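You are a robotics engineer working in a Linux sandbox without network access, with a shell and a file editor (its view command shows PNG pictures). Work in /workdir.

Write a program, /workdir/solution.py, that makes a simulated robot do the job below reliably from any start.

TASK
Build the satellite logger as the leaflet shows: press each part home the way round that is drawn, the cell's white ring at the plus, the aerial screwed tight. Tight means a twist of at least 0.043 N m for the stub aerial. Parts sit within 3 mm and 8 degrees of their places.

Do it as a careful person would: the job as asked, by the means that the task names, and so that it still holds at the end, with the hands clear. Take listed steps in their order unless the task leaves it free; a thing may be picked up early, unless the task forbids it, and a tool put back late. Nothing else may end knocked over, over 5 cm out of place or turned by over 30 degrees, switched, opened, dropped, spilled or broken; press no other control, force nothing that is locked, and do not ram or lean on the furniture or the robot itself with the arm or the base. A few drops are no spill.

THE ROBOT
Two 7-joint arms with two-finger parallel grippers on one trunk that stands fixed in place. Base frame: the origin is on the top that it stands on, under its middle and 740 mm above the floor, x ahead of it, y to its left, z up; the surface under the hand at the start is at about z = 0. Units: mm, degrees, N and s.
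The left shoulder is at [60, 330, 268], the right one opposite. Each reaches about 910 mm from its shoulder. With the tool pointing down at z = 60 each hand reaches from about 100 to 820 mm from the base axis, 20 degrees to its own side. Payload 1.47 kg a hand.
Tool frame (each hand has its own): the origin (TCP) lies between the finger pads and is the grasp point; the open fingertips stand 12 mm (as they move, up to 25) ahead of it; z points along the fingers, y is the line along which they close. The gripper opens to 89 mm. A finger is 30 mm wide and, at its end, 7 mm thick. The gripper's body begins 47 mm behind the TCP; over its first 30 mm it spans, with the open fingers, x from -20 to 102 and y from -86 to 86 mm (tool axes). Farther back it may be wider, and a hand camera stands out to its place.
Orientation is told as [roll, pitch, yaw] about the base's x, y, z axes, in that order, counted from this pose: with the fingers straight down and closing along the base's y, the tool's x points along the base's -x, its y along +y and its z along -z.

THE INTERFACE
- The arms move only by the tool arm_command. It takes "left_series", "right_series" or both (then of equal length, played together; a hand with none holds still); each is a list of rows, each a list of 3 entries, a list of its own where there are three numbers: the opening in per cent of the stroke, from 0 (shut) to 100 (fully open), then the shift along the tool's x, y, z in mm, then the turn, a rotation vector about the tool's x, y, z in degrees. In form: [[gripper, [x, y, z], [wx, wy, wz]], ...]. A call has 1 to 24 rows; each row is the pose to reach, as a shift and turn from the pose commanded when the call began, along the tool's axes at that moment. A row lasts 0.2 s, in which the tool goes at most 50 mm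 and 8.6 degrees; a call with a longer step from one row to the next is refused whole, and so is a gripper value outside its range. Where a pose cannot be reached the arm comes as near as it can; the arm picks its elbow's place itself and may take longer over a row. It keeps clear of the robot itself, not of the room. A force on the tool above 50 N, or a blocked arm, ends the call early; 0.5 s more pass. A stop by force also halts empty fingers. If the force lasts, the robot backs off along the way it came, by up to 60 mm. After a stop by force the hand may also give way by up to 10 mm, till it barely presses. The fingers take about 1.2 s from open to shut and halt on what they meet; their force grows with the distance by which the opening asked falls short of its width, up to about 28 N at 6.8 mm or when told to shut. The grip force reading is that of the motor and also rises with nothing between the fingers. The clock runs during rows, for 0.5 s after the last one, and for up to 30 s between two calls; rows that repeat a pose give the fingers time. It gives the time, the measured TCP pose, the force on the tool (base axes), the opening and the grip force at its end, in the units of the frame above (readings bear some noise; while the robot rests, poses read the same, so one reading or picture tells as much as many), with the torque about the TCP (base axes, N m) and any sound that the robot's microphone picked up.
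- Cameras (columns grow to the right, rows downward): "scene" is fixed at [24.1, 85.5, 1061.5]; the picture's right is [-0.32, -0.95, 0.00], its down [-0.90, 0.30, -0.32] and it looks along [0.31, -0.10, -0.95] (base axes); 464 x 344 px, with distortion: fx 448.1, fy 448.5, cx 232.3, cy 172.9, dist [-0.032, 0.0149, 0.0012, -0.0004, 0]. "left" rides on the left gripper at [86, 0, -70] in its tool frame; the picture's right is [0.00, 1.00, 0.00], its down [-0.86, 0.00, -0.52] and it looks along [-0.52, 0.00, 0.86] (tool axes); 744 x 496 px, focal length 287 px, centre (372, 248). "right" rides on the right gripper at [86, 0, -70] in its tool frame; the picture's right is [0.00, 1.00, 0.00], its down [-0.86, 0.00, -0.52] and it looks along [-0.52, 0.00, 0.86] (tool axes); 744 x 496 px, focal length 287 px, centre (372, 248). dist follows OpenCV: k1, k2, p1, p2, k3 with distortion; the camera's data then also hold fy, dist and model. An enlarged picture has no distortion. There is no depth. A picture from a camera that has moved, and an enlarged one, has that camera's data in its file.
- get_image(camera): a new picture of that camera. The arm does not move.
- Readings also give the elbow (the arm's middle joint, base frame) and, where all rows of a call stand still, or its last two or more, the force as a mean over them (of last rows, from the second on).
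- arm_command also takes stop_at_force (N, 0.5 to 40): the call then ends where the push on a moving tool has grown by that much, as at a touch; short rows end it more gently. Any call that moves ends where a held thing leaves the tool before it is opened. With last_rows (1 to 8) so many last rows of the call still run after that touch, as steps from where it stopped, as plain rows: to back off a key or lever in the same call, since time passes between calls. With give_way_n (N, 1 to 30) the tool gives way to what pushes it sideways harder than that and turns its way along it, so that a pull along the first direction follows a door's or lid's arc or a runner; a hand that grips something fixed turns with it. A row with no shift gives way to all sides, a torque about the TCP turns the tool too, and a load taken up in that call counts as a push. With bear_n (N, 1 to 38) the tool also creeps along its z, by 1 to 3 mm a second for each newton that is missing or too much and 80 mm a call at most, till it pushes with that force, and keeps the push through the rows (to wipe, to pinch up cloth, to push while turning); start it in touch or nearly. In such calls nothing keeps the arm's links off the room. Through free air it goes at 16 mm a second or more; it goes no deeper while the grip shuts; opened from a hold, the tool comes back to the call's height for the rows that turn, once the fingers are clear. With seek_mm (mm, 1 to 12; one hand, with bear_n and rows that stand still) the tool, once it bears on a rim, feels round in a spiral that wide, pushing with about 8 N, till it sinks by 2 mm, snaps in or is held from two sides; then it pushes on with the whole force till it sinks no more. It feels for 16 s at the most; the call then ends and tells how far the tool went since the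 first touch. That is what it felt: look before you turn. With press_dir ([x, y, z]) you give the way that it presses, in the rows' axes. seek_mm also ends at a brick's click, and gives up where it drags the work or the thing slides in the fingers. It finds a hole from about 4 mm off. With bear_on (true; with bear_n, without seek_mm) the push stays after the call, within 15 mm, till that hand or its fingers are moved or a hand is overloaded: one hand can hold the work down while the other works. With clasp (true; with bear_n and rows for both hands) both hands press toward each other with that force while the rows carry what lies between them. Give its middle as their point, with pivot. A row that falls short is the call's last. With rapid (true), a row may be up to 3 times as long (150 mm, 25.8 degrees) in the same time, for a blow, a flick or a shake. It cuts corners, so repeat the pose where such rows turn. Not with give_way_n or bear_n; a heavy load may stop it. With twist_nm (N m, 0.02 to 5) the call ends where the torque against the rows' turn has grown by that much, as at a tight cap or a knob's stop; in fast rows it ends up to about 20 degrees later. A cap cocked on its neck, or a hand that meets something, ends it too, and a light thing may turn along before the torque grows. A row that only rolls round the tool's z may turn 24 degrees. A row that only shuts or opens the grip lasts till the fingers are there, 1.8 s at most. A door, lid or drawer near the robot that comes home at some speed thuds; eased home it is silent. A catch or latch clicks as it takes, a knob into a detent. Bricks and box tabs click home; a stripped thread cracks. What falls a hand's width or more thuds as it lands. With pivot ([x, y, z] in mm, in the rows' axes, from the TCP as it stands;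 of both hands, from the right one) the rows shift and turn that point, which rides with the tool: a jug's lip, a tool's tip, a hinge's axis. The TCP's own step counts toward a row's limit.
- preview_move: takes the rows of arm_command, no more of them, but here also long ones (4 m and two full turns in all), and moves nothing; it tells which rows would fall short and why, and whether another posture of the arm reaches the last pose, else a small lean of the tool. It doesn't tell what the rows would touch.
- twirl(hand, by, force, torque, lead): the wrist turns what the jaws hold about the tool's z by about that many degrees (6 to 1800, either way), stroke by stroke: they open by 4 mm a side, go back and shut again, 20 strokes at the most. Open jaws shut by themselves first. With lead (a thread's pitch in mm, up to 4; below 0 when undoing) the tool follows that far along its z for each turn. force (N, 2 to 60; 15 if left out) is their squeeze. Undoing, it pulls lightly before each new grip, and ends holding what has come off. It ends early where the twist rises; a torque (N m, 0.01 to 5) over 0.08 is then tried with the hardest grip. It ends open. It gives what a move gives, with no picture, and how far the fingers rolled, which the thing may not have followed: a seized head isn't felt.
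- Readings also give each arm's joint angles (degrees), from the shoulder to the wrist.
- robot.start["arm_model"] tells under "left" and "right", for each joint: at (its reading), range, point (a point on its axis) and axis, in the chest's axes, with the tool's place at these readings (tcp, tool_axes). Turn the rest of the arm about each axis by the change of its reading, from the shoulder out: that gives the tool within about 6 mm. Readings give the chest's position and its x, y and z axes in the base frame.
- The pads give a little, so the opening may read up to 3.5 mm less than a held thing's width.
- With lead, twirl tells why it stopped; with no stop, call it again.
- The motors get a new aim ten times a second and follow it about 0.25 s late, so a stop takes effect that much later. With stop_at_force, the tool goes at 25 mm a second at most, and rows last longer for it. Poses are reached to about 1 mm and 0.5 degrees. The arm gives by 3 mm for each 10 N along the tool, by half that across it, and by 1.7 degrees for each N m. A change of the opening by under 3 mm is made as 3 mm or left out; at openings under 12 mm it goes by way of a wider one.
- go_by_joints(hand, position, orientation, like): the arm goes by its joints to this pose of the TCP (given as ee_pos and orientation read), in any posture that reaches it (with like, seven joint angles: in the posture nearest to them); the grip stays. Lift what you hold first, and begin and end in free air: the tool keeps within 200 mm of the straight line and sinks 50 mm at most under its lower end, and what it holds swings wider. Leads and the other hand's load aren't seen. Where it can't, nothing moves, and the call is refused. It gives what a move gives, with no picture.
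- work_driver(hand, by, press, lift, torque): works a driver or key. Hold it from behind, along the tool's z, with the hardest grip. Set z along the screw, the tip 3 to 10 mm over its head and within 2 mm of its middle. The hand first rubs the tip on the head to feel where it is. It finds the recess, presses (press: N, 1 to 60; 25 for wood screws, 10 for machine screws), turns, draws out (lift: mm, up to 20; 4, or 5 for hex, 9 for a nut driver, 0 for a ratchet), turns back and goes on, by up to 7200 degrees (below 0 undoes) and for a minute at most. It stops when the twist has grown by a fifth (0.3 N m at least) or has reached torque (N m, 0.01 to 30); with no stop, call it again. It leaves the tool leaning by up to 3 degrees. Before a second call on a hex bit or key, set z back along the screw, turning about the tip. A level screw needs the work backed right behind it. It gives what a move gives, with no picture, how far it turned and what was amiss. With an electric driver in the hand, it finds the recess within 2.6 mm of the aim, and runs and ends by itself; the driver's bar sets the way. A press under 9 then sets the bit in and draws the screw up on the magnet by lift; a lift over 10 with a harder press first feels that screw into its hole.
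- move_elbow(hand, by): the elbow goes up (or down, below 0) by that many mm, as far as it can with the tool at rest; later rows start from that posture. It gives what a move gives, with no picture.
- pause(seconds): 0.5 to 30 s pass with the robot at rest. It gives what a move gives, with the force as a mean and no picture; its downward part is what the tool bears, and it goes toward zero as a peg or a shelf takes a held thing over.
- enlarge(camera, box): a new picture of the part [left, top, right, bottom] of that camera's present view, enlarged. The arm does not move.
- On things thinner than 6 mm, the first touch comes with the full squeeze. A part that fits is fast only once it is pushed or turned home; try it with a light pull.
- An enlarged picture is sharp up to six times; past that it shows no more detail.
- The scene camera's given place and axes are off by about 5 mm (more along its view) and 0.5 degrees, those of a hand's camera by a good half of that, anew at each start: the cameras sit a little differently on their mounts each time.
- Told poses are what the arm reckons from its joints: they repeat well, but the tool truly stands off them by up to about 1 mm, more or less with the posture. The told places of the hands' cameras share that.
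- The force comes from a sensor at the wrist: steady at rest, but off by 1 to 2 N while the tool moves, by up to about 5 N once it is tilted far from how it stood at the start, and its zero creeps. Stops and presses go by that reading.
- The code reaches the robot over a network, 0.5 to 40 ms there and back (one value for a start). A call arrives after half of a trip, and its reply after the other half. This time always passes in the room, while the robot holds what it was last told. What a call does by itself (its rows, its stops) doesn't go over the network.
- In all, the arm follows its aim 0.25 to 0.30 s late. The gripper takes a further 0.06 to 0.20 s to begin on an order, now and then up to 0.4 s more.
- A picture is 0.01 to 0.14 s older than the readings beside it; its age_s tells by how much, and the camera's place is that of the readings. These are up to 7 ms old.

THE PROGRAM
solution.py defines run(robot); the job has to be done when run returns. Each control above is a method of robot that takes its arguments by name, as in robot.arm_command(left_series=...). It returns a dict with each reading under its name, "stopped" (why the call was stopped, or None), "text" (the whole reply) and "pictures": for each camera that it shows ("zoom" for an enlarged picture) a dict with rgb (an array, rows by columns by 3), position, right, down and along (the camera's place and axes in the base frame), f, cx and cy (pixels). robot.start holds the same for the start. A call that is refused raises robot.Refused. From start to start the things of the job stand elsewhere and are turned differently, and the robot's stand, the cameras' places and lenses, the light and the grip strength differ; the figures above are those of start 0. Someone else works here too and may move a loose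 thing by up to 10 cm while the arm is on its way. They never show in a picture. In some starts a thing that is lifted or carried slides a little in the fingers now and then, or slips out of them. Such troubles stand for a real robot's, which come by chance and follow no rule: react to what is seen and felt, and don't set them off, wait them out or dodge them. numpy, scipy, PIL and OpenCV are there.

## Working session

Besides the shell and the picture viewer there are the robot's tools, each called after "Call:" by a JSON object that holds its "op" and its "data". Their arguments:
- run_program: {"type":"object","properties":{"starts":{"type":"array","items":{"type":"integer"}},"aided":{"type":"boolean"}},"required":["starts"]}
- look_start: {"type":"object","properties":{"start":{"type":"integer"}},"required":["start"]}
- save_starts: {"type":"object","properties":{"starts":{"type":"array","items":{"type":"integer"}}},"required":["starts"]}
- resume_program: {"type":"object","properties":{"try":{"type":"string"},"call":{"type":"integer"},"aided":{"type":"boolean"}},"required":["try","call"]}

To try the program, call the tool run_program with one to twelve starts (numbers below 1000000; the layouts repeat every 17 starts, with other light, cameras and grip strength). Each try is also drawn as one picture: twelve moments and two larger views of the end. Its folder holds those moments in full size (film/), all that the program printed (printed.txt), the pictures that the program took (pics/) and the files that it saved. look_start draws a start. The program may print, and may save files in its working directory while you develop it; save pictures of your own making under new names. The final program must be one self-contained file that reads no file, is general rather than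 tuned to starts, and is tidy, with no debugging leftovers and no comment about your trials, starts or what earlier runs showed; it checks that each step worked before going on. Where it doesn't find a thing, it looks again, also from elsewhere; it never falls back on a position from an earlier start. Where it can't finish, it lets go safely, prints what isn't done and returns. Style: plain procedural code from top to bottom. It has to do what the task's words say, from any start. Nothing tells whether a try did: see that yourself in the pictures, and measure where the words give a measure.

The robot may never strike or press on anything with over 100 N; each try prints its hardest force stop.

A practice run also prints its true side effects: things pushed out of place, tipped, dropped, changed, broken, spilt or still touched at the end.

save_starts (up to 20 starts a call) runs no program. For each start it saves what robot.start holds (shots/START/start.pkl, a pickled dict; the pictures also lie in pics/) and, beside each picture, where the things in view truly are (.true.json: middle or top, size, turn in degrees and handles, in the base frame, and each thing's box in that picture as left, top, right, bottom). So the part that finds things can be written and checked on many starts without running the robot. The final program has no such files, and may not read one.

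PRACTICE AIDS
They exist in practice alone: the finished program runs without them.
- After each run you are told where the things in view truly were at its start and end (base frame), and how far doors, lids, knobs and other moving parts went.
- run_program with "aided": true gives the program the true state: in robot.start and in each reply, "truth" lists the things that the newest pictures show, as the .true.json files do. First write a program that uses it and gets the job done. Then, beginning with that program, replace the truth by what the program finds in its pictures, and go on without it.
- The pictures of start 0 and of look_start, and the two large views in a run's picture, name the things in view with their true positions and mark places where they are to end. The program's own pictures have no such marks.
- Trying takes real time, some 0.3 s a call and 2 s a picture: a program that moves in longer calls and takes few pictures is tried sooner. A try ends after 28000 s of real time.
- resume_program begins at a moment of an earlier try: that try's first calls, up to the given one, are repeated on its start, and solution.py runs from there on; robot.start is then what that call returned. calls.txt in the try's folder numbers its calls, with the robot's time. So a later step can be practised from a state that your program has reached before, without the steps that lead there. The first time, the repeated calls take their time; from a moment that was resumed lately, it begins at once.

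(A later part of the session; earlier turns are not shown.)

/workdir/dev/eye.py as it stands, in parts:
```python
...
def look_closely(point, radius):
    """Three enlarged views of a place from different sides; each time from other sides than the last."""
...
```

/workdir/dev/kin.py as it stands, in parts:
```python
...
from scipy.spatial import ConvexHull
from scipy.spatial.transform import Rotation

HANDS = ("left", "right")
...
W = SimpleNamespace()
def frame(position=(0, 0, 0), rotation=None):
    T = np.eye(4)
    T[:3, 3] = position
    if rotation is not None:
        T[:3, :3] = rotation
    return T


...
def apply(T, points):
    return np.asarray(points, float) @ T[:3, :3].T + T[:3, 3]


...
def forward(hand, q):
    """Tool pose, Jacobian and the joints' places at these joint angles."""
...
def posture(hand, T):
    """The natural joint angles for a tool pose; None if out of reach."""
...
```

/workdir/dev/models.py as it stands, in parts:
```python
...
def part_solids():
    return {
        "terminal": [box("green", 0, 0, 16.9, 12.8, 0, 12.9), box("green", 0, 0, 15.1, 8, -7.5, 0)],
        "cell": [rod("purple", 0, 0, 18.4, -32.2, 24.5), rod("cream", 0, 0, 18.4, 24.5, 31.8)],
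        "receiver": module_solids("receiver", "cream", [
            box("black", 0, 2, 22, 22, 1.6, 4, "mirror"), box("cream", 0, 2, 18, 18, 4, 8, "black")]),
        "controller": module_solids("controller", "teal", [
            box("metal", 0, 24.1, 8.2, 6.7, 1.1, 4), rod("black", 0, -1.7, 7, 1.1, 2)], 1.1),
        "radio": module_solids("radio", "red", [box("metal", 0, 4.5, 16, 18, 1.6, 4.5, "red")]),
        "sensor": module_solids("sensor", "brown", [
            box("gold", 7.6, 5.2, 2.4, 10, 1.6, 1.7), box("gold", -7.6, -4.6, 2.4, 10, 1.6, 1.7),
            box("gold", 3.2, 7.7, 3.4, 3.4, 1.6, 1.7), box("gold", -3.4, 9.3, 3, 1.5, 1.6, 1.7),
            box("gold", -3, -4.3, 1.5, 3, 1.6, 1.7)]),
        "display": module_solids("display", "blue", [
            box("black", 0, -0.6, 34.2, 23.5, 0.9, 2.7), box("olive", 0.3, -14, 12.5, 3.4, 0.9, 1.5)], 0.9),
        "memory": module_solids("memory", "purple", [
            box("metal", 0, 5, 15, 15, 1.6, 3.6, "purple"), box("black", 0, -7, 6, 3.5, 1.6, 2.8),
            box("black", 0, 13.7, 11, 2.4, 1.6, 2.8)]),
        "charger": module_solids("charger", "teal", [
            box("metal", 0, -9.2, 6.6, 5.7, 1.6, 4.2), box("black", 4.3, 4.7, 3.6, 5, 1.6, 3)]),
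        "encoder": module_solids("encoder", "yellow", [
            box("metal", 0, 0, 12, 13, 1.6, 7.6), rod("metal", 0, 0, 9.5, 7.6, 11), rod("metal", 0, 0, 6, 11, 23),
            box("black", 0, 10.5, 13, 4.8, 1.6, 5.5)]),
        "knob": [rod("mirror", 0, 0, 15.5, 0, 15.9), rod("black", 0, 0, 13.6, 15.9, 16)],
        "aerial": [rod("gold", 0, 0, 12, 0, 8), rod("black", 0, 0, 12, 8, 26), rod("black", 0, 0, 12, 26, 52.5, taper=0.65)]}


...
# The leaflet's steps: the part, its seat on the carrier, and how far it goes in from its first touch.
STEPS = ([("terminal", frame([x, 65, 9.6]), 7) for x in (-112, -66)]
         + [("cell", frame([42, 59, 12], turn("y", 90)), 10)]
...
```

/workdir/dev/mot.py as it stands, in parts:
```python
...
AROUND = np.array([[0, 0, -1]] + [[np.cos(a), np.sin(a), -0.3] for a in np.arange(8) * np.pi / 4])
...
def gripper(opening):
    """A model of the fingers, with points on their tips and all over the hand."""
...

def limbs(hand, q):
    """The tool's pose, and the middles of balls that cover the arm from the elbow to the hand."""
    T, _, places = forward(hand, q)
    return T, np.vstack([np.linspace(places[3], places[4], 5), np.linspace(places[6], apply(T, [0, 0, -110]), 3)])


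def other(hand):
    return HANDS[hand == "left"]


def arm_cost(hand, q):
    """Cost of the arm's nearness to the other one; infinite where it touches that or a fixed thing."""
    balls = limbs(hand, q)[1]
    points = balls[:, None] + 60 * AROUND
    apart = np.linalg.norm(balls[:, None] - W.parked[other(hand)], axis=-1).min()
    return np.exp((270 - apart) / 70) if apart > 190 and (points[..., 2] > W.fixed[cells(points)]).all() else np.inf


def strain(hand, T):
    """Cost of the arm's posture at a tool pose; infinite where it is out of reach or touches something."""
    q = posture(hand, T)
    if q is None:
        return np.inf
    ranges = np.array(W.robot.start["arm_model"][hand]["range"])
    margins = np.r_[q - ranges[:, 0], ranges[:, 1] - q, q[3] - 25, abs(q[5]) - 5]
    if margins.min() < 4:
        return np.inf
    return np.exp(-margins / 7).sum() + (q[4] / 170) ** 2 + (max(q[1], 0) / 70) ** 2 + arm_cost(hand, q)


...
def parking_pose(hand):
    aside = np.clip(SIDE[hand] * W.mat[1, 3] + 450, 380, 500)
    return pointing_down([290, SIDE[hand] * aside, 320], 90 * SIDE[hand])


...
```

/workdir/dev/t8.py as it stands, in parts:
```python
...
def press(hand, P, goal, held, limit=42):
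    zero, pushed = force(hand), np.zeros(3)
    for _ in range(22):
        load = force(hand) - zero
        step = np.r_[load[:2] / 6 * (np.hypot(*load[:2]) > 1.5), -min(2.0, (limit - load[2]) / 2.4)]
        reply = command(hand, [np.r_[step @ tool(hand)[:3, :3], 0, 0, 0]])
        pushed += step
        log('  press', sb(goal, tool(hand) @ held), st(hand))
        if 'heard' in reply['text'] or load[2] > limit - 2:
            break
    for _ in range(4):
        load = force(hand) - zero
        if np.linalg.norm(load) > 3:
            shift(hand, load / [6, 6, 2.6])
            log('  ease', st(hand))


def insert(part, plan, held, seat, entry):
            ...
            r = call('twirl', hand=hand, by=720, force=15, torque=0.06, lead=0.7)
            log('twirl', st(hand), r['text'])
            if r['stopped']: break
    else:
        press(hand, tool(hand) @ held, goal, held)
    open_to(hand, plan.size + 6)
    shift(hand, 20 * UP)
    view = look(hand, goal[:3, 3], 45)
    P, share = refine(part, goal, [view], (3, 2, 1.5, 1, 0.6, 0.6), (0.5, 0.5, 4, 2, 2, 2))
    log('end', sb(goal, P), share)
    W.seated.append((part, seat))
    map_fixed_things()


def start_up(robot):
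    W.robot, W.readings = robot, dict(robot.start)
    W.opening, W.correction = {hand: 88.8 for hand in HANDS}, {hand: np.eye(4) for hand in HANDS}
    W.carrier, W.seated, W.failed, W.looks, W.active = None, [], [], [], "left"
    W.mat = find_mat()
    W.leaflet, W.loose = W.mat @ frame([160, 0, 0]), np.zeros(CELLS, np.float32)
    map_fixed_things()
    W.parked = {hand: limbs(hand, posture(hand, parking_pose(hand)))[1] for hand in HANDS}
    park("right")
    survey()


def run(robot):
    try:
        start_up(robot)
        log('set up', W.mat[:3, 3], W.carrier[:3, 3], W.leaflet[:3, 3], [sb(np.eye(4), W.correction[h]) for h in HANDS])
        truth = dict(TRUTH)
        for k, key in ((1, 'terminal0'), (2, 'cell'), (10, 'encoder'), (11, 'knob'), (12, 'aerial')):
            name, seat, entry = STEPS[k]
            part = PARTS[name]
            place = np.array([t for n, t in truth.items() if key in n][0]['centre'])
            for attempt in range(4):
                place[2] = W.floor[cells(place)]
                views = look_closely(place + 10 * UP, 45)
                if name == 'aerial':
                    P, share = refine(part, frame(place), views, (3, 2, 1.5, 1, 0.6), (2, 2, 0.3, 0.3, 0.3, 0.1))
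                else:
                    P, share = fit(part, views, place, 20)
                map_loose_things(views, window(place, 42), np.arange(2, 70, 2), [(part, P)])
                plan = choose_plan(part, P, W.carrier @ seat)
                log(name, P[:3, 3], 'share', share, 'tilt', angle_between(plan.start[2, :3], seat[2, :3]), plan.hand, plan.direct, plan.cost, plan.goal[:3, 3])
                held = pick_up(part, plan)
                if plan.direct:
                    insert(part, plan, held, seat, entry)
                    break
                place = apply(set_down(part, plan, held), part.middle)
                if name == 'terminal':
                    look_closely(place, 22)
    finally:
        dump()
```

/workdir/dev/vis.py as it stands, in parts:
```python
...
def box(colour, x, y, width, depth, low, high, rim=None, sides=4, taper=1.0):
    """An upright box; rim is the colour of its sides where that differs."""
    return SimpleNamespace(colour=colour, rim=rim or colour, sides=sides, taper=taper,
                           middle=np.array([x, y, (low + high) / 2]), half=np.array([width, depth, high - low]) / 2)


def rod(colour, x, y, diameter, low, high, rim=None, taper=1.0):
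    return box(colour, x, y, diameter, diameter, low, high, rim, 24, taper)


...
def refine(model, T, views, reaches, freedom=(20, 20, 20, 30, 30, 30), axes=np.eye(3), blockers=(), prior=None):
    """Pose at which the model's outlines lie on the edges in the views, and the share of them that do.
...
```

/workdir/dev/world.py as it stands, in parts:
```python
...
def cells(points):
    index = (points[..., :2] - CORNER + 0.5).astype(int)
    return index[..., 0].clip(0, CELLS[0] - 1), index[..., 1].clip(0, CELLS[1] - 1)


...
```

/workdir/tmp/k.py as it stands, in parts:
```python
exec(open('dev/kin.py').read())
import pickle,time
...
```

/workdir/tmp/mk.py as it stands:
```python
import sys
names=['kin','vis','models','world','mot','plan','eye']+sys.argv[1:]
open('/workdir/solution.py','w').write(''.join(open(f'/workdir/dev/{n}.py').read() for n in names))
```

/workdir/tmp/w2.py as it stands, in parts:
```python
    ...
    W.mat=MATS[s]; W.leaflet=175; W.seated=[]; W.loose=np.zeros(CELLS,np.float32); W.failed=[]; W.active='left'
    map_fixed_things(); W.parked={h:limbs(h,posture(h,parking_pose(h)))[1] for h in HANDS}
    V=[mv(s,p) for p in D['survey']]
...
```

View /workdir/tmp/a.png

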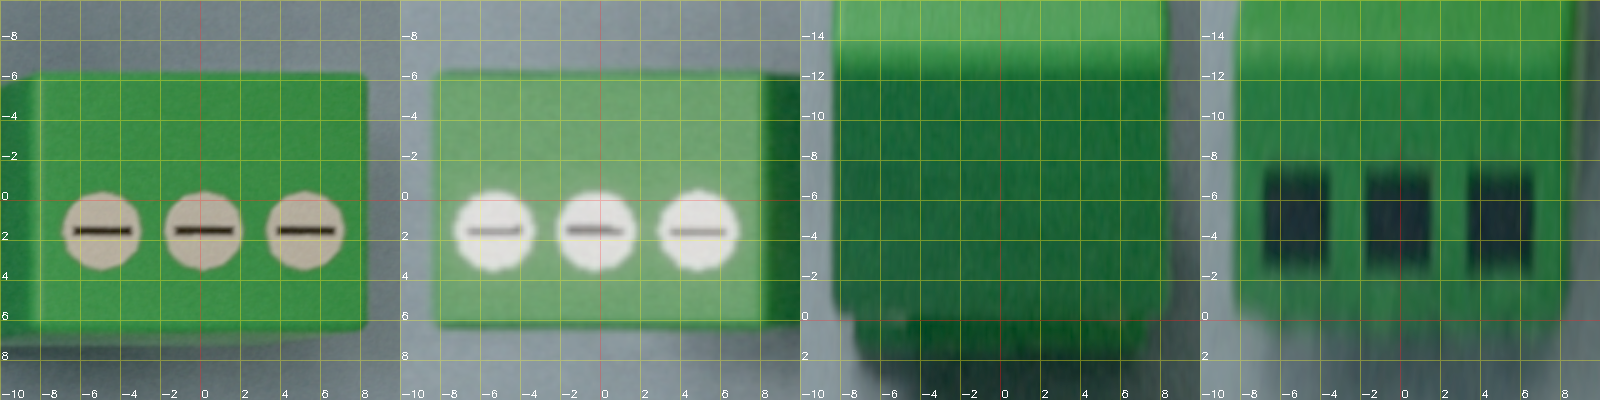

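```bash
cd /workdir; python3 - <<'E'
s=open('dev/models.py').read()
s=s.replace('''box("green", 0, 0, 15.1, 8, -7.5, 0)],''','''box("green", 0, 0, 15.1, 8, -7.5, 0),
                     *[rod("metal", x, 1.55, 3.9, 12.9, 13) for x in (-5.1, 0, 5.1)],
                     *[box("black", x, -6.45, 3.3, 0.1, 2.6, 7.4) for x in (-5.1, 0, 5.1)]],''')
s=s.replace("frame([x, 65, 9.6])","frame([x, 65, 10.2])")
open('dev/models.py','w').write(s)
s=open('dev/mot.py').read()
a=s.index("def limbs"); b=s.index("def strain")
s=s[:a]+'''def limbs(hand, q):
    """The middles of balls that cover the arm from the elbow to the hand, and from its foot to the elbow."""
    T, _, places = forward(hand, q)
    return (np.vstack([np.linspace(places[3], places[4], 5), np.linspace(places[6], apply(T, [0, 0, -110]), 3)]),
            np.vstack([np.linspace(places[0] * [1, 1, 0], places[0], 8), np.linspace(places[0], places[2], 6)]), T)


def other(hand):
    return HANDS[hand == "left"]


def arm_cost(hand, q):
    """Cost of the arm's nearness to the other one; infinite where it touches that, itself or a fixed thing."""
    outer, inner, T = limbs(hand, q)
    points = outer[:, None] + 60 * AROUND
    apart = cdist(np.vstack([outer, T[:3, 3]]), W.parked[other(hand)]).min()
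    own = (cdist(apply(T, gripper(40).points[::5]), inner) - np.where(inner[:, 2] > 200, 90, 55)).min()
    if apart < 190 or own < 0 or (points[..., 2] < W.fixed[cells(points)]).any():
        return np.inf
    return np.exp((270 - apart) / 70) + np.exp(-own / 15)


'''+s[b:]
open('dev/mot.py','w').write(s)
s=open('dev/kin.py').read()
s=s.replace("from scipy.spatial.transform","from scipy.spatial.distance import cdist\nfrom scipy.spatial.transform")
open('dev/kin.py','w').write(s)
s=open('dev/t8.py').read()
s=s.replace("limbs(hand, posture(hand, parking_pose(hand)))[1]","limbs(hand, posture(hand, parking_pose(hand)))[0]").replace("(1, 'terminal0'), (2, 'cell'), ","").replace("-min(2.0,","-min(3.0,").replace("if 'heard' in reply['text'] or","if reply['stopped'] or 'heard' in reply['text'] or")
s=s.replace("""                if name == 'terminal':
                    look_closely(place, 22)
""","")
s=s.replace("""    P, share = refine(part, goal, [view], (3,""","""    if part.name in ('knob', 'aerial'): look_closely(goal[:3, 3], 30)
    P, share = refine(part, goal, [view], (3,""")
open('dev/t8.py','w').write(s)
E
sed -i 's/parking_pose(h)))\[1\]/parking_pose(h)))[0]/' tmp/w2.py; python3 tmp/mk.py dbg t8
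```

```text
(no output)
```

Call:
{"op": "run_program", "data": {"starts": [0], "aided": true}}

```text
start 0: the program crashed; ended at 63 s after 40 calls; force stops 0; side effects: none; picture: runs/017_start0/film.png
truly, at the start (base frame, mm): carrier board middle [308.0, -68.0, 29.0], turned -90.0 degrees; logger controller middle [189.0, 85.0, 6.0], turned 179.0 degrees; logger display middle [253.0, 177.0, 18.0], turned -90.0 degrees; satellite receiver middle [202.0, 298.0, 16.0], turned -24.0 degrees; motion sensor middle [333.0, 107.0, 18.0], turned -90.0 degrees; memory module middle [149.0, -5.0, 6.0], turned -66.0 degrees; radio module middle [272.0, 291.0, 15.0], turned 1.0 degrees; charging module middle [363.0, -449.0, 14.0], turned 110.0 degrees; menu encoder middle [206.0, -354.0, 16.0], turned 129.0 degrees; screw terminal middle [447.0, -216.0, 15.0], turned -85.0 degrees; screw terminal middle [233.0, -256.0, 15.0], turned 12.0 degrees; menu knob middle [278.0, -327.0, 16.0], turned 32.0 degrees; stub aerial middle [323.0, -383.0, 36.0], turned -90.0 degrees; logger cell middle [367.0, -337.0, 17.0], turned -177.0 degrees; logger work board middle [338.0, -68.0, 9.0], turned -90.0 degrees; leaflet middle [608.0, -62.0, 133.0], turned -89.0 degrees
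truly, at the end (base frame, mm): carrier board middle [308.0, -68.0, 29.0], turned -90.0 degrees; logger controller middle [189.0, 85.0, 6.0], turned 179.0 degrees; logger display middle [253.0, 177.0, 18.0], turned -90.0 degrees; satellite receiver middle [202.0, 298.0, 16.0], turned -24.0 degrees; motion sensor middle [333.0, 107.0, 18.0], turned -90.0 degrees; memory module middle [149.0, -5.0, 6.0], turned -66.0 degrees; radio module middle [272.0, 291.0, 15.0], turned 1.0 degrees; menu encoder middle [206.0, -354.0, 16.0], turned 129.0 degrees; screw terminal middle [233.0, -256.0, 15.0], turned 12.0 degrees; menu knob middle [278.0, -327.0, 16.0], turned 32.0 degrees; stub aerial middle [323.0, -383.0, 36.0], turned -90.0 degrees; logger cell middle [367.0, -337.0, 17.0], turned -177.0 degrees; logger work board middle [338.0, -68.0, 9.0], turned -90.0 degrees; leaflet middle [608.0, -62.0, 133.0], turned -89.0 degrees
[40 63] set up [337.34 -68.34  -0.  ] [308.7  -67.65  31.49] [510.36 -48.47   0.  ] [array([-2. , -0.6,  4.4, -0.2,  0.1,  0.1]), array([-1.1,  0.4, -4.9, -0. ,  0.1,  0.1])]
Traceback (most recent call last):
  File "solution.py", line 1311, in run
    views = look_closely(place + 10 * UP, 45)
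  File "solution.py", line 1026, in look_closely
    raise Trouble("no hand can look at it")
<run_path>.Trouble: no hand can look at it
```

```bash
cd /workdir && ls -la . dev tmp && wc -l dev/*.py
```

```text
.:
total 104
drwxr-xr-x  8 agent agent  4096 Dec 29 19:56 .
drwxr-xr-x 22 root  root   4096 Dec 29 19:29 ..
drwxr-xr-x  2 agent agent  4096 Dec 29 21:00 dev
drwxr-xr-x  2 agent agent  4096 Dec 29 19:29 pics
drwxr-xr-x 26 agent agent  4096 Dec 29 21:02 runs
drwxr-xr-x 19 agent agent  4096 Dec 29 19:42 shots
-rw-r--r--  1 agent agent 65887 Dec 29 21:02 solution.py
drwxr-xr-x  3 agent agent  4096 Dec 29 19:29 start0
drwxr-xr-x  2 agent agent  4096 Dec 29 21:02 tmp

dev:
total 164
drwxr-xr-x 2 agent agent  4096 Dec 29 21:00 .
drwxr-xr-x 8 agent agent  4096 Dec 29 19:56 ..
-rw-r--r-- 1 agent agent  2016 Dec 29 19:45 base.py
-rw-r--r-- 1 agent agent   638 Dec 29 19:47 carr.py
-rw-r--r-- 1 agent agent   654 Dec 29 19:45 close.py
-rw-r--r-- 1 agent agent   659 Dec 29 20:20 data.py
-rw-r--r-- 1 agent agent  1628 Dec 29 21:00 dbg.py
-rw-r--r-- 1 agent agent 10164 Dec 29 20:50 eye.py
-rw-r--r-- 1 agent agent   817 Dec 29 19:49 grip.py
-rw-r--r-- 1 agent agent  3770 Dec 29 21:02 kin.py
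-rw-r--r-- 1 agent agent   620 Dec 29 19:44 leaf.py
-rw-r--r-- 1 agent agent  5862 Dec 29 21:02 models.py
-rw-r--r-- 1 agent agent  6764 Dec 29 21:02 mot.py
-rw-r--r-- 1 agent agent  2619 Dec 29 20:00 mot0.py
-rw-r--r-- 1 agent agent  4293 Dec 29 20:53 off.py
-rw-r--r-- 1 agent agent  8674 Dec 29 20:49 plan.py
-rw-r--r-- 1 agent agent  1954 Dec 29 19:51 sheet.py
-rw-r--r-- 1 agent agent  1399 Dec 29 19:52 t1.py
-rw-r--r-- 1 agent agent  1591 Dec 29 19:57 t2.py
-rw-r--r-- 1 agent agent   535 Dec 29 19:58 t3.py
-rw-r--r-- 1 agent agent  2523 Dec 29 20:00 t4.py
-rw-r--r-- 1 agent agent  1442 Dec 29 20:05 t5.py
-rw-r--r-- 1 agent agent  2639 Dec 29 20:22 t6.py
-rw-r--r-- 1 agent agent  3928 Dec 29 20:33 t7.py
-rw-r--r-- 1 agent agent  5652 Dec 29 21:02 t8.py
-rw-r--r-- 1 agent agent  2926 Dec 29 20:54 t9.py
-rw-r--r-- 1 agent agent 18893 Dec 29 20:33 vis.py
-rw-r--r-- 1 agent agent  4480 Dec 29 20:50 world.py

tmp:
total 591464
drwxr-xr-x 2 agent agent      4096 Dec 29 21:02 .
drwxr-xr-x 8 agent agent      4096 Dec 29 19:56 ..
-rw-r--r-- 1 agent agent    706913 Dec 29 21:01 a.png
-rw-r--r-- 1 agent agent    431217 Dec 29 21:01 b.png
-rw-r--r-- 1 agent agent   2026802 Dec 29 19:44 c.png
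-rw-r--r-- 1 agent agent 229186993 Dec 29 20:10 c1.pkl
-rw-r--r-- 1 agent agent      1899 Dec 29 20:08 c1.py
-rw-r--r-- 1 agent agent 199295088 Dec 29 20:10 c2.pkl
-rw-r--r-- 1 agent agent      1594 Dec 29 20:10 c2.py
-rw-r--r-- 1 agent agent       599 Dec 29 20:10 c3.py
-rw-r--r-- 1 agent agent 169401847 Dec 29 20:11 c4.pkl
-rw-r--r-- 1 agent agent      1938 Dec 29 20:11 c4.py
-rw-r--r-- 1 agent agent      1774 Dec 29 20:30 cal.py
-rw-r--r-- 1 agent agent      2789 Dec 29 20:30 handeye.pkl
-rw-r--r-- 1 agent agent       737 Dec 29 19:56 k.py
-rw-r--r-- 1 agent agent       180 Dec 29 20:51 mk.py
-rw-r--r-- 1 agent agent       371 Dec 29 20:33 mk7.py
-rw-r--r-- 1 agent agent      5484 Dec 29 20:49 o0.txt
-rw-r--r-- 1 agent agent      5129 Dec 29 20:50 o1.txt
-rw-r--r-- 1 agent agent       352 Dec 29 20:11 p0.py
-rw-r--r-- 1 agent agent       591 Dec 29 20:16 p1.py
-rw-r--r-- 1 agent agent      1147 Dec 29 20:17 p2.py
-rw-r--r-- 1 agent agent      2091 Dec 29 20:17 p3.py
-rw-r--r-- 1 agent agent       587 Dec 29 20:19 p4.py
-rw-r--r-- 1 agent agent      1702 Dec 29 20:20 p5.py
-rw-r--r-- 1 agent agent     13841 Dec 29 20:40 p5_0.pkl
-rw-r--r-- 1 agent agent     14164 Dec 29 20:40 p5_1.pkl
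-rw-r--r-- 1 agent agent       436 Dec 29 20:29 r0.py
-rw-r--r-- 1 agent agent       929 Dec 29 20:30 r1.py
-rw-r--r-- 1 agent agent       793 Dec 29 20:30 r2.py
-rw-r--r-- 1 agent agent      1112 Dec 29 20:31 r3.py
-rw-r--r-- 1 agent agent      1944 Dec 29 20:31 r4.py
-rw-r--r-- 1 agent agent       405 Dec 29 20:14 s0.py
-rw-r--r-- 1 agent agent   2312471 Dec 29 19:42 sc0.png
-rw-r--r-- 1 agent agent   2111800 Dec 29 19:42 sc1.png
-rw-r--r-- 1 agent agent       745 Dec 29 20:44 w0.py
-rw-r--r-- 1 agent agent      2470 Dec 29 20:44 w1.py
-rw-r--r-- 1 agent agent      2059 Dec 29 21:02 w2.py
-rw-r--r-- 1 agent agent       928 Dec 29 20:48 w3.py
-rw-r--r-- 1 agent agent       408 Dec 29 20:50 w4.py
-rw-r--r-- 1 agent agent       633 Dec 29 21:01 x.py
   42 dev/base.py
   19 dev/carr.py
   18 dev/close.py
    7 dev/data.py
   27 dev/dbg.py
  198 dev/eye.py
   17 dev/grip.py
  118 dev/kin.py
   17 dev/leaf.py
  100 dev/models.py
  168 dev/mot.py
   61 dev/mot0.py
   67 dev/off.py
  158 dev/plan.py
   34 dev/sheet.py
   28 dev/t1.py
   28 dev/t2.py
   11 dev/t3.py
   44 dev/t4.py
   24 dev/t5.py
   40 dev/t6.py
   49 dev/t7.py
  132 dev/t8.py
   16 dev/t9.py
  330 dev/vis.py
   94 dev/world.py
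 1847 total
```

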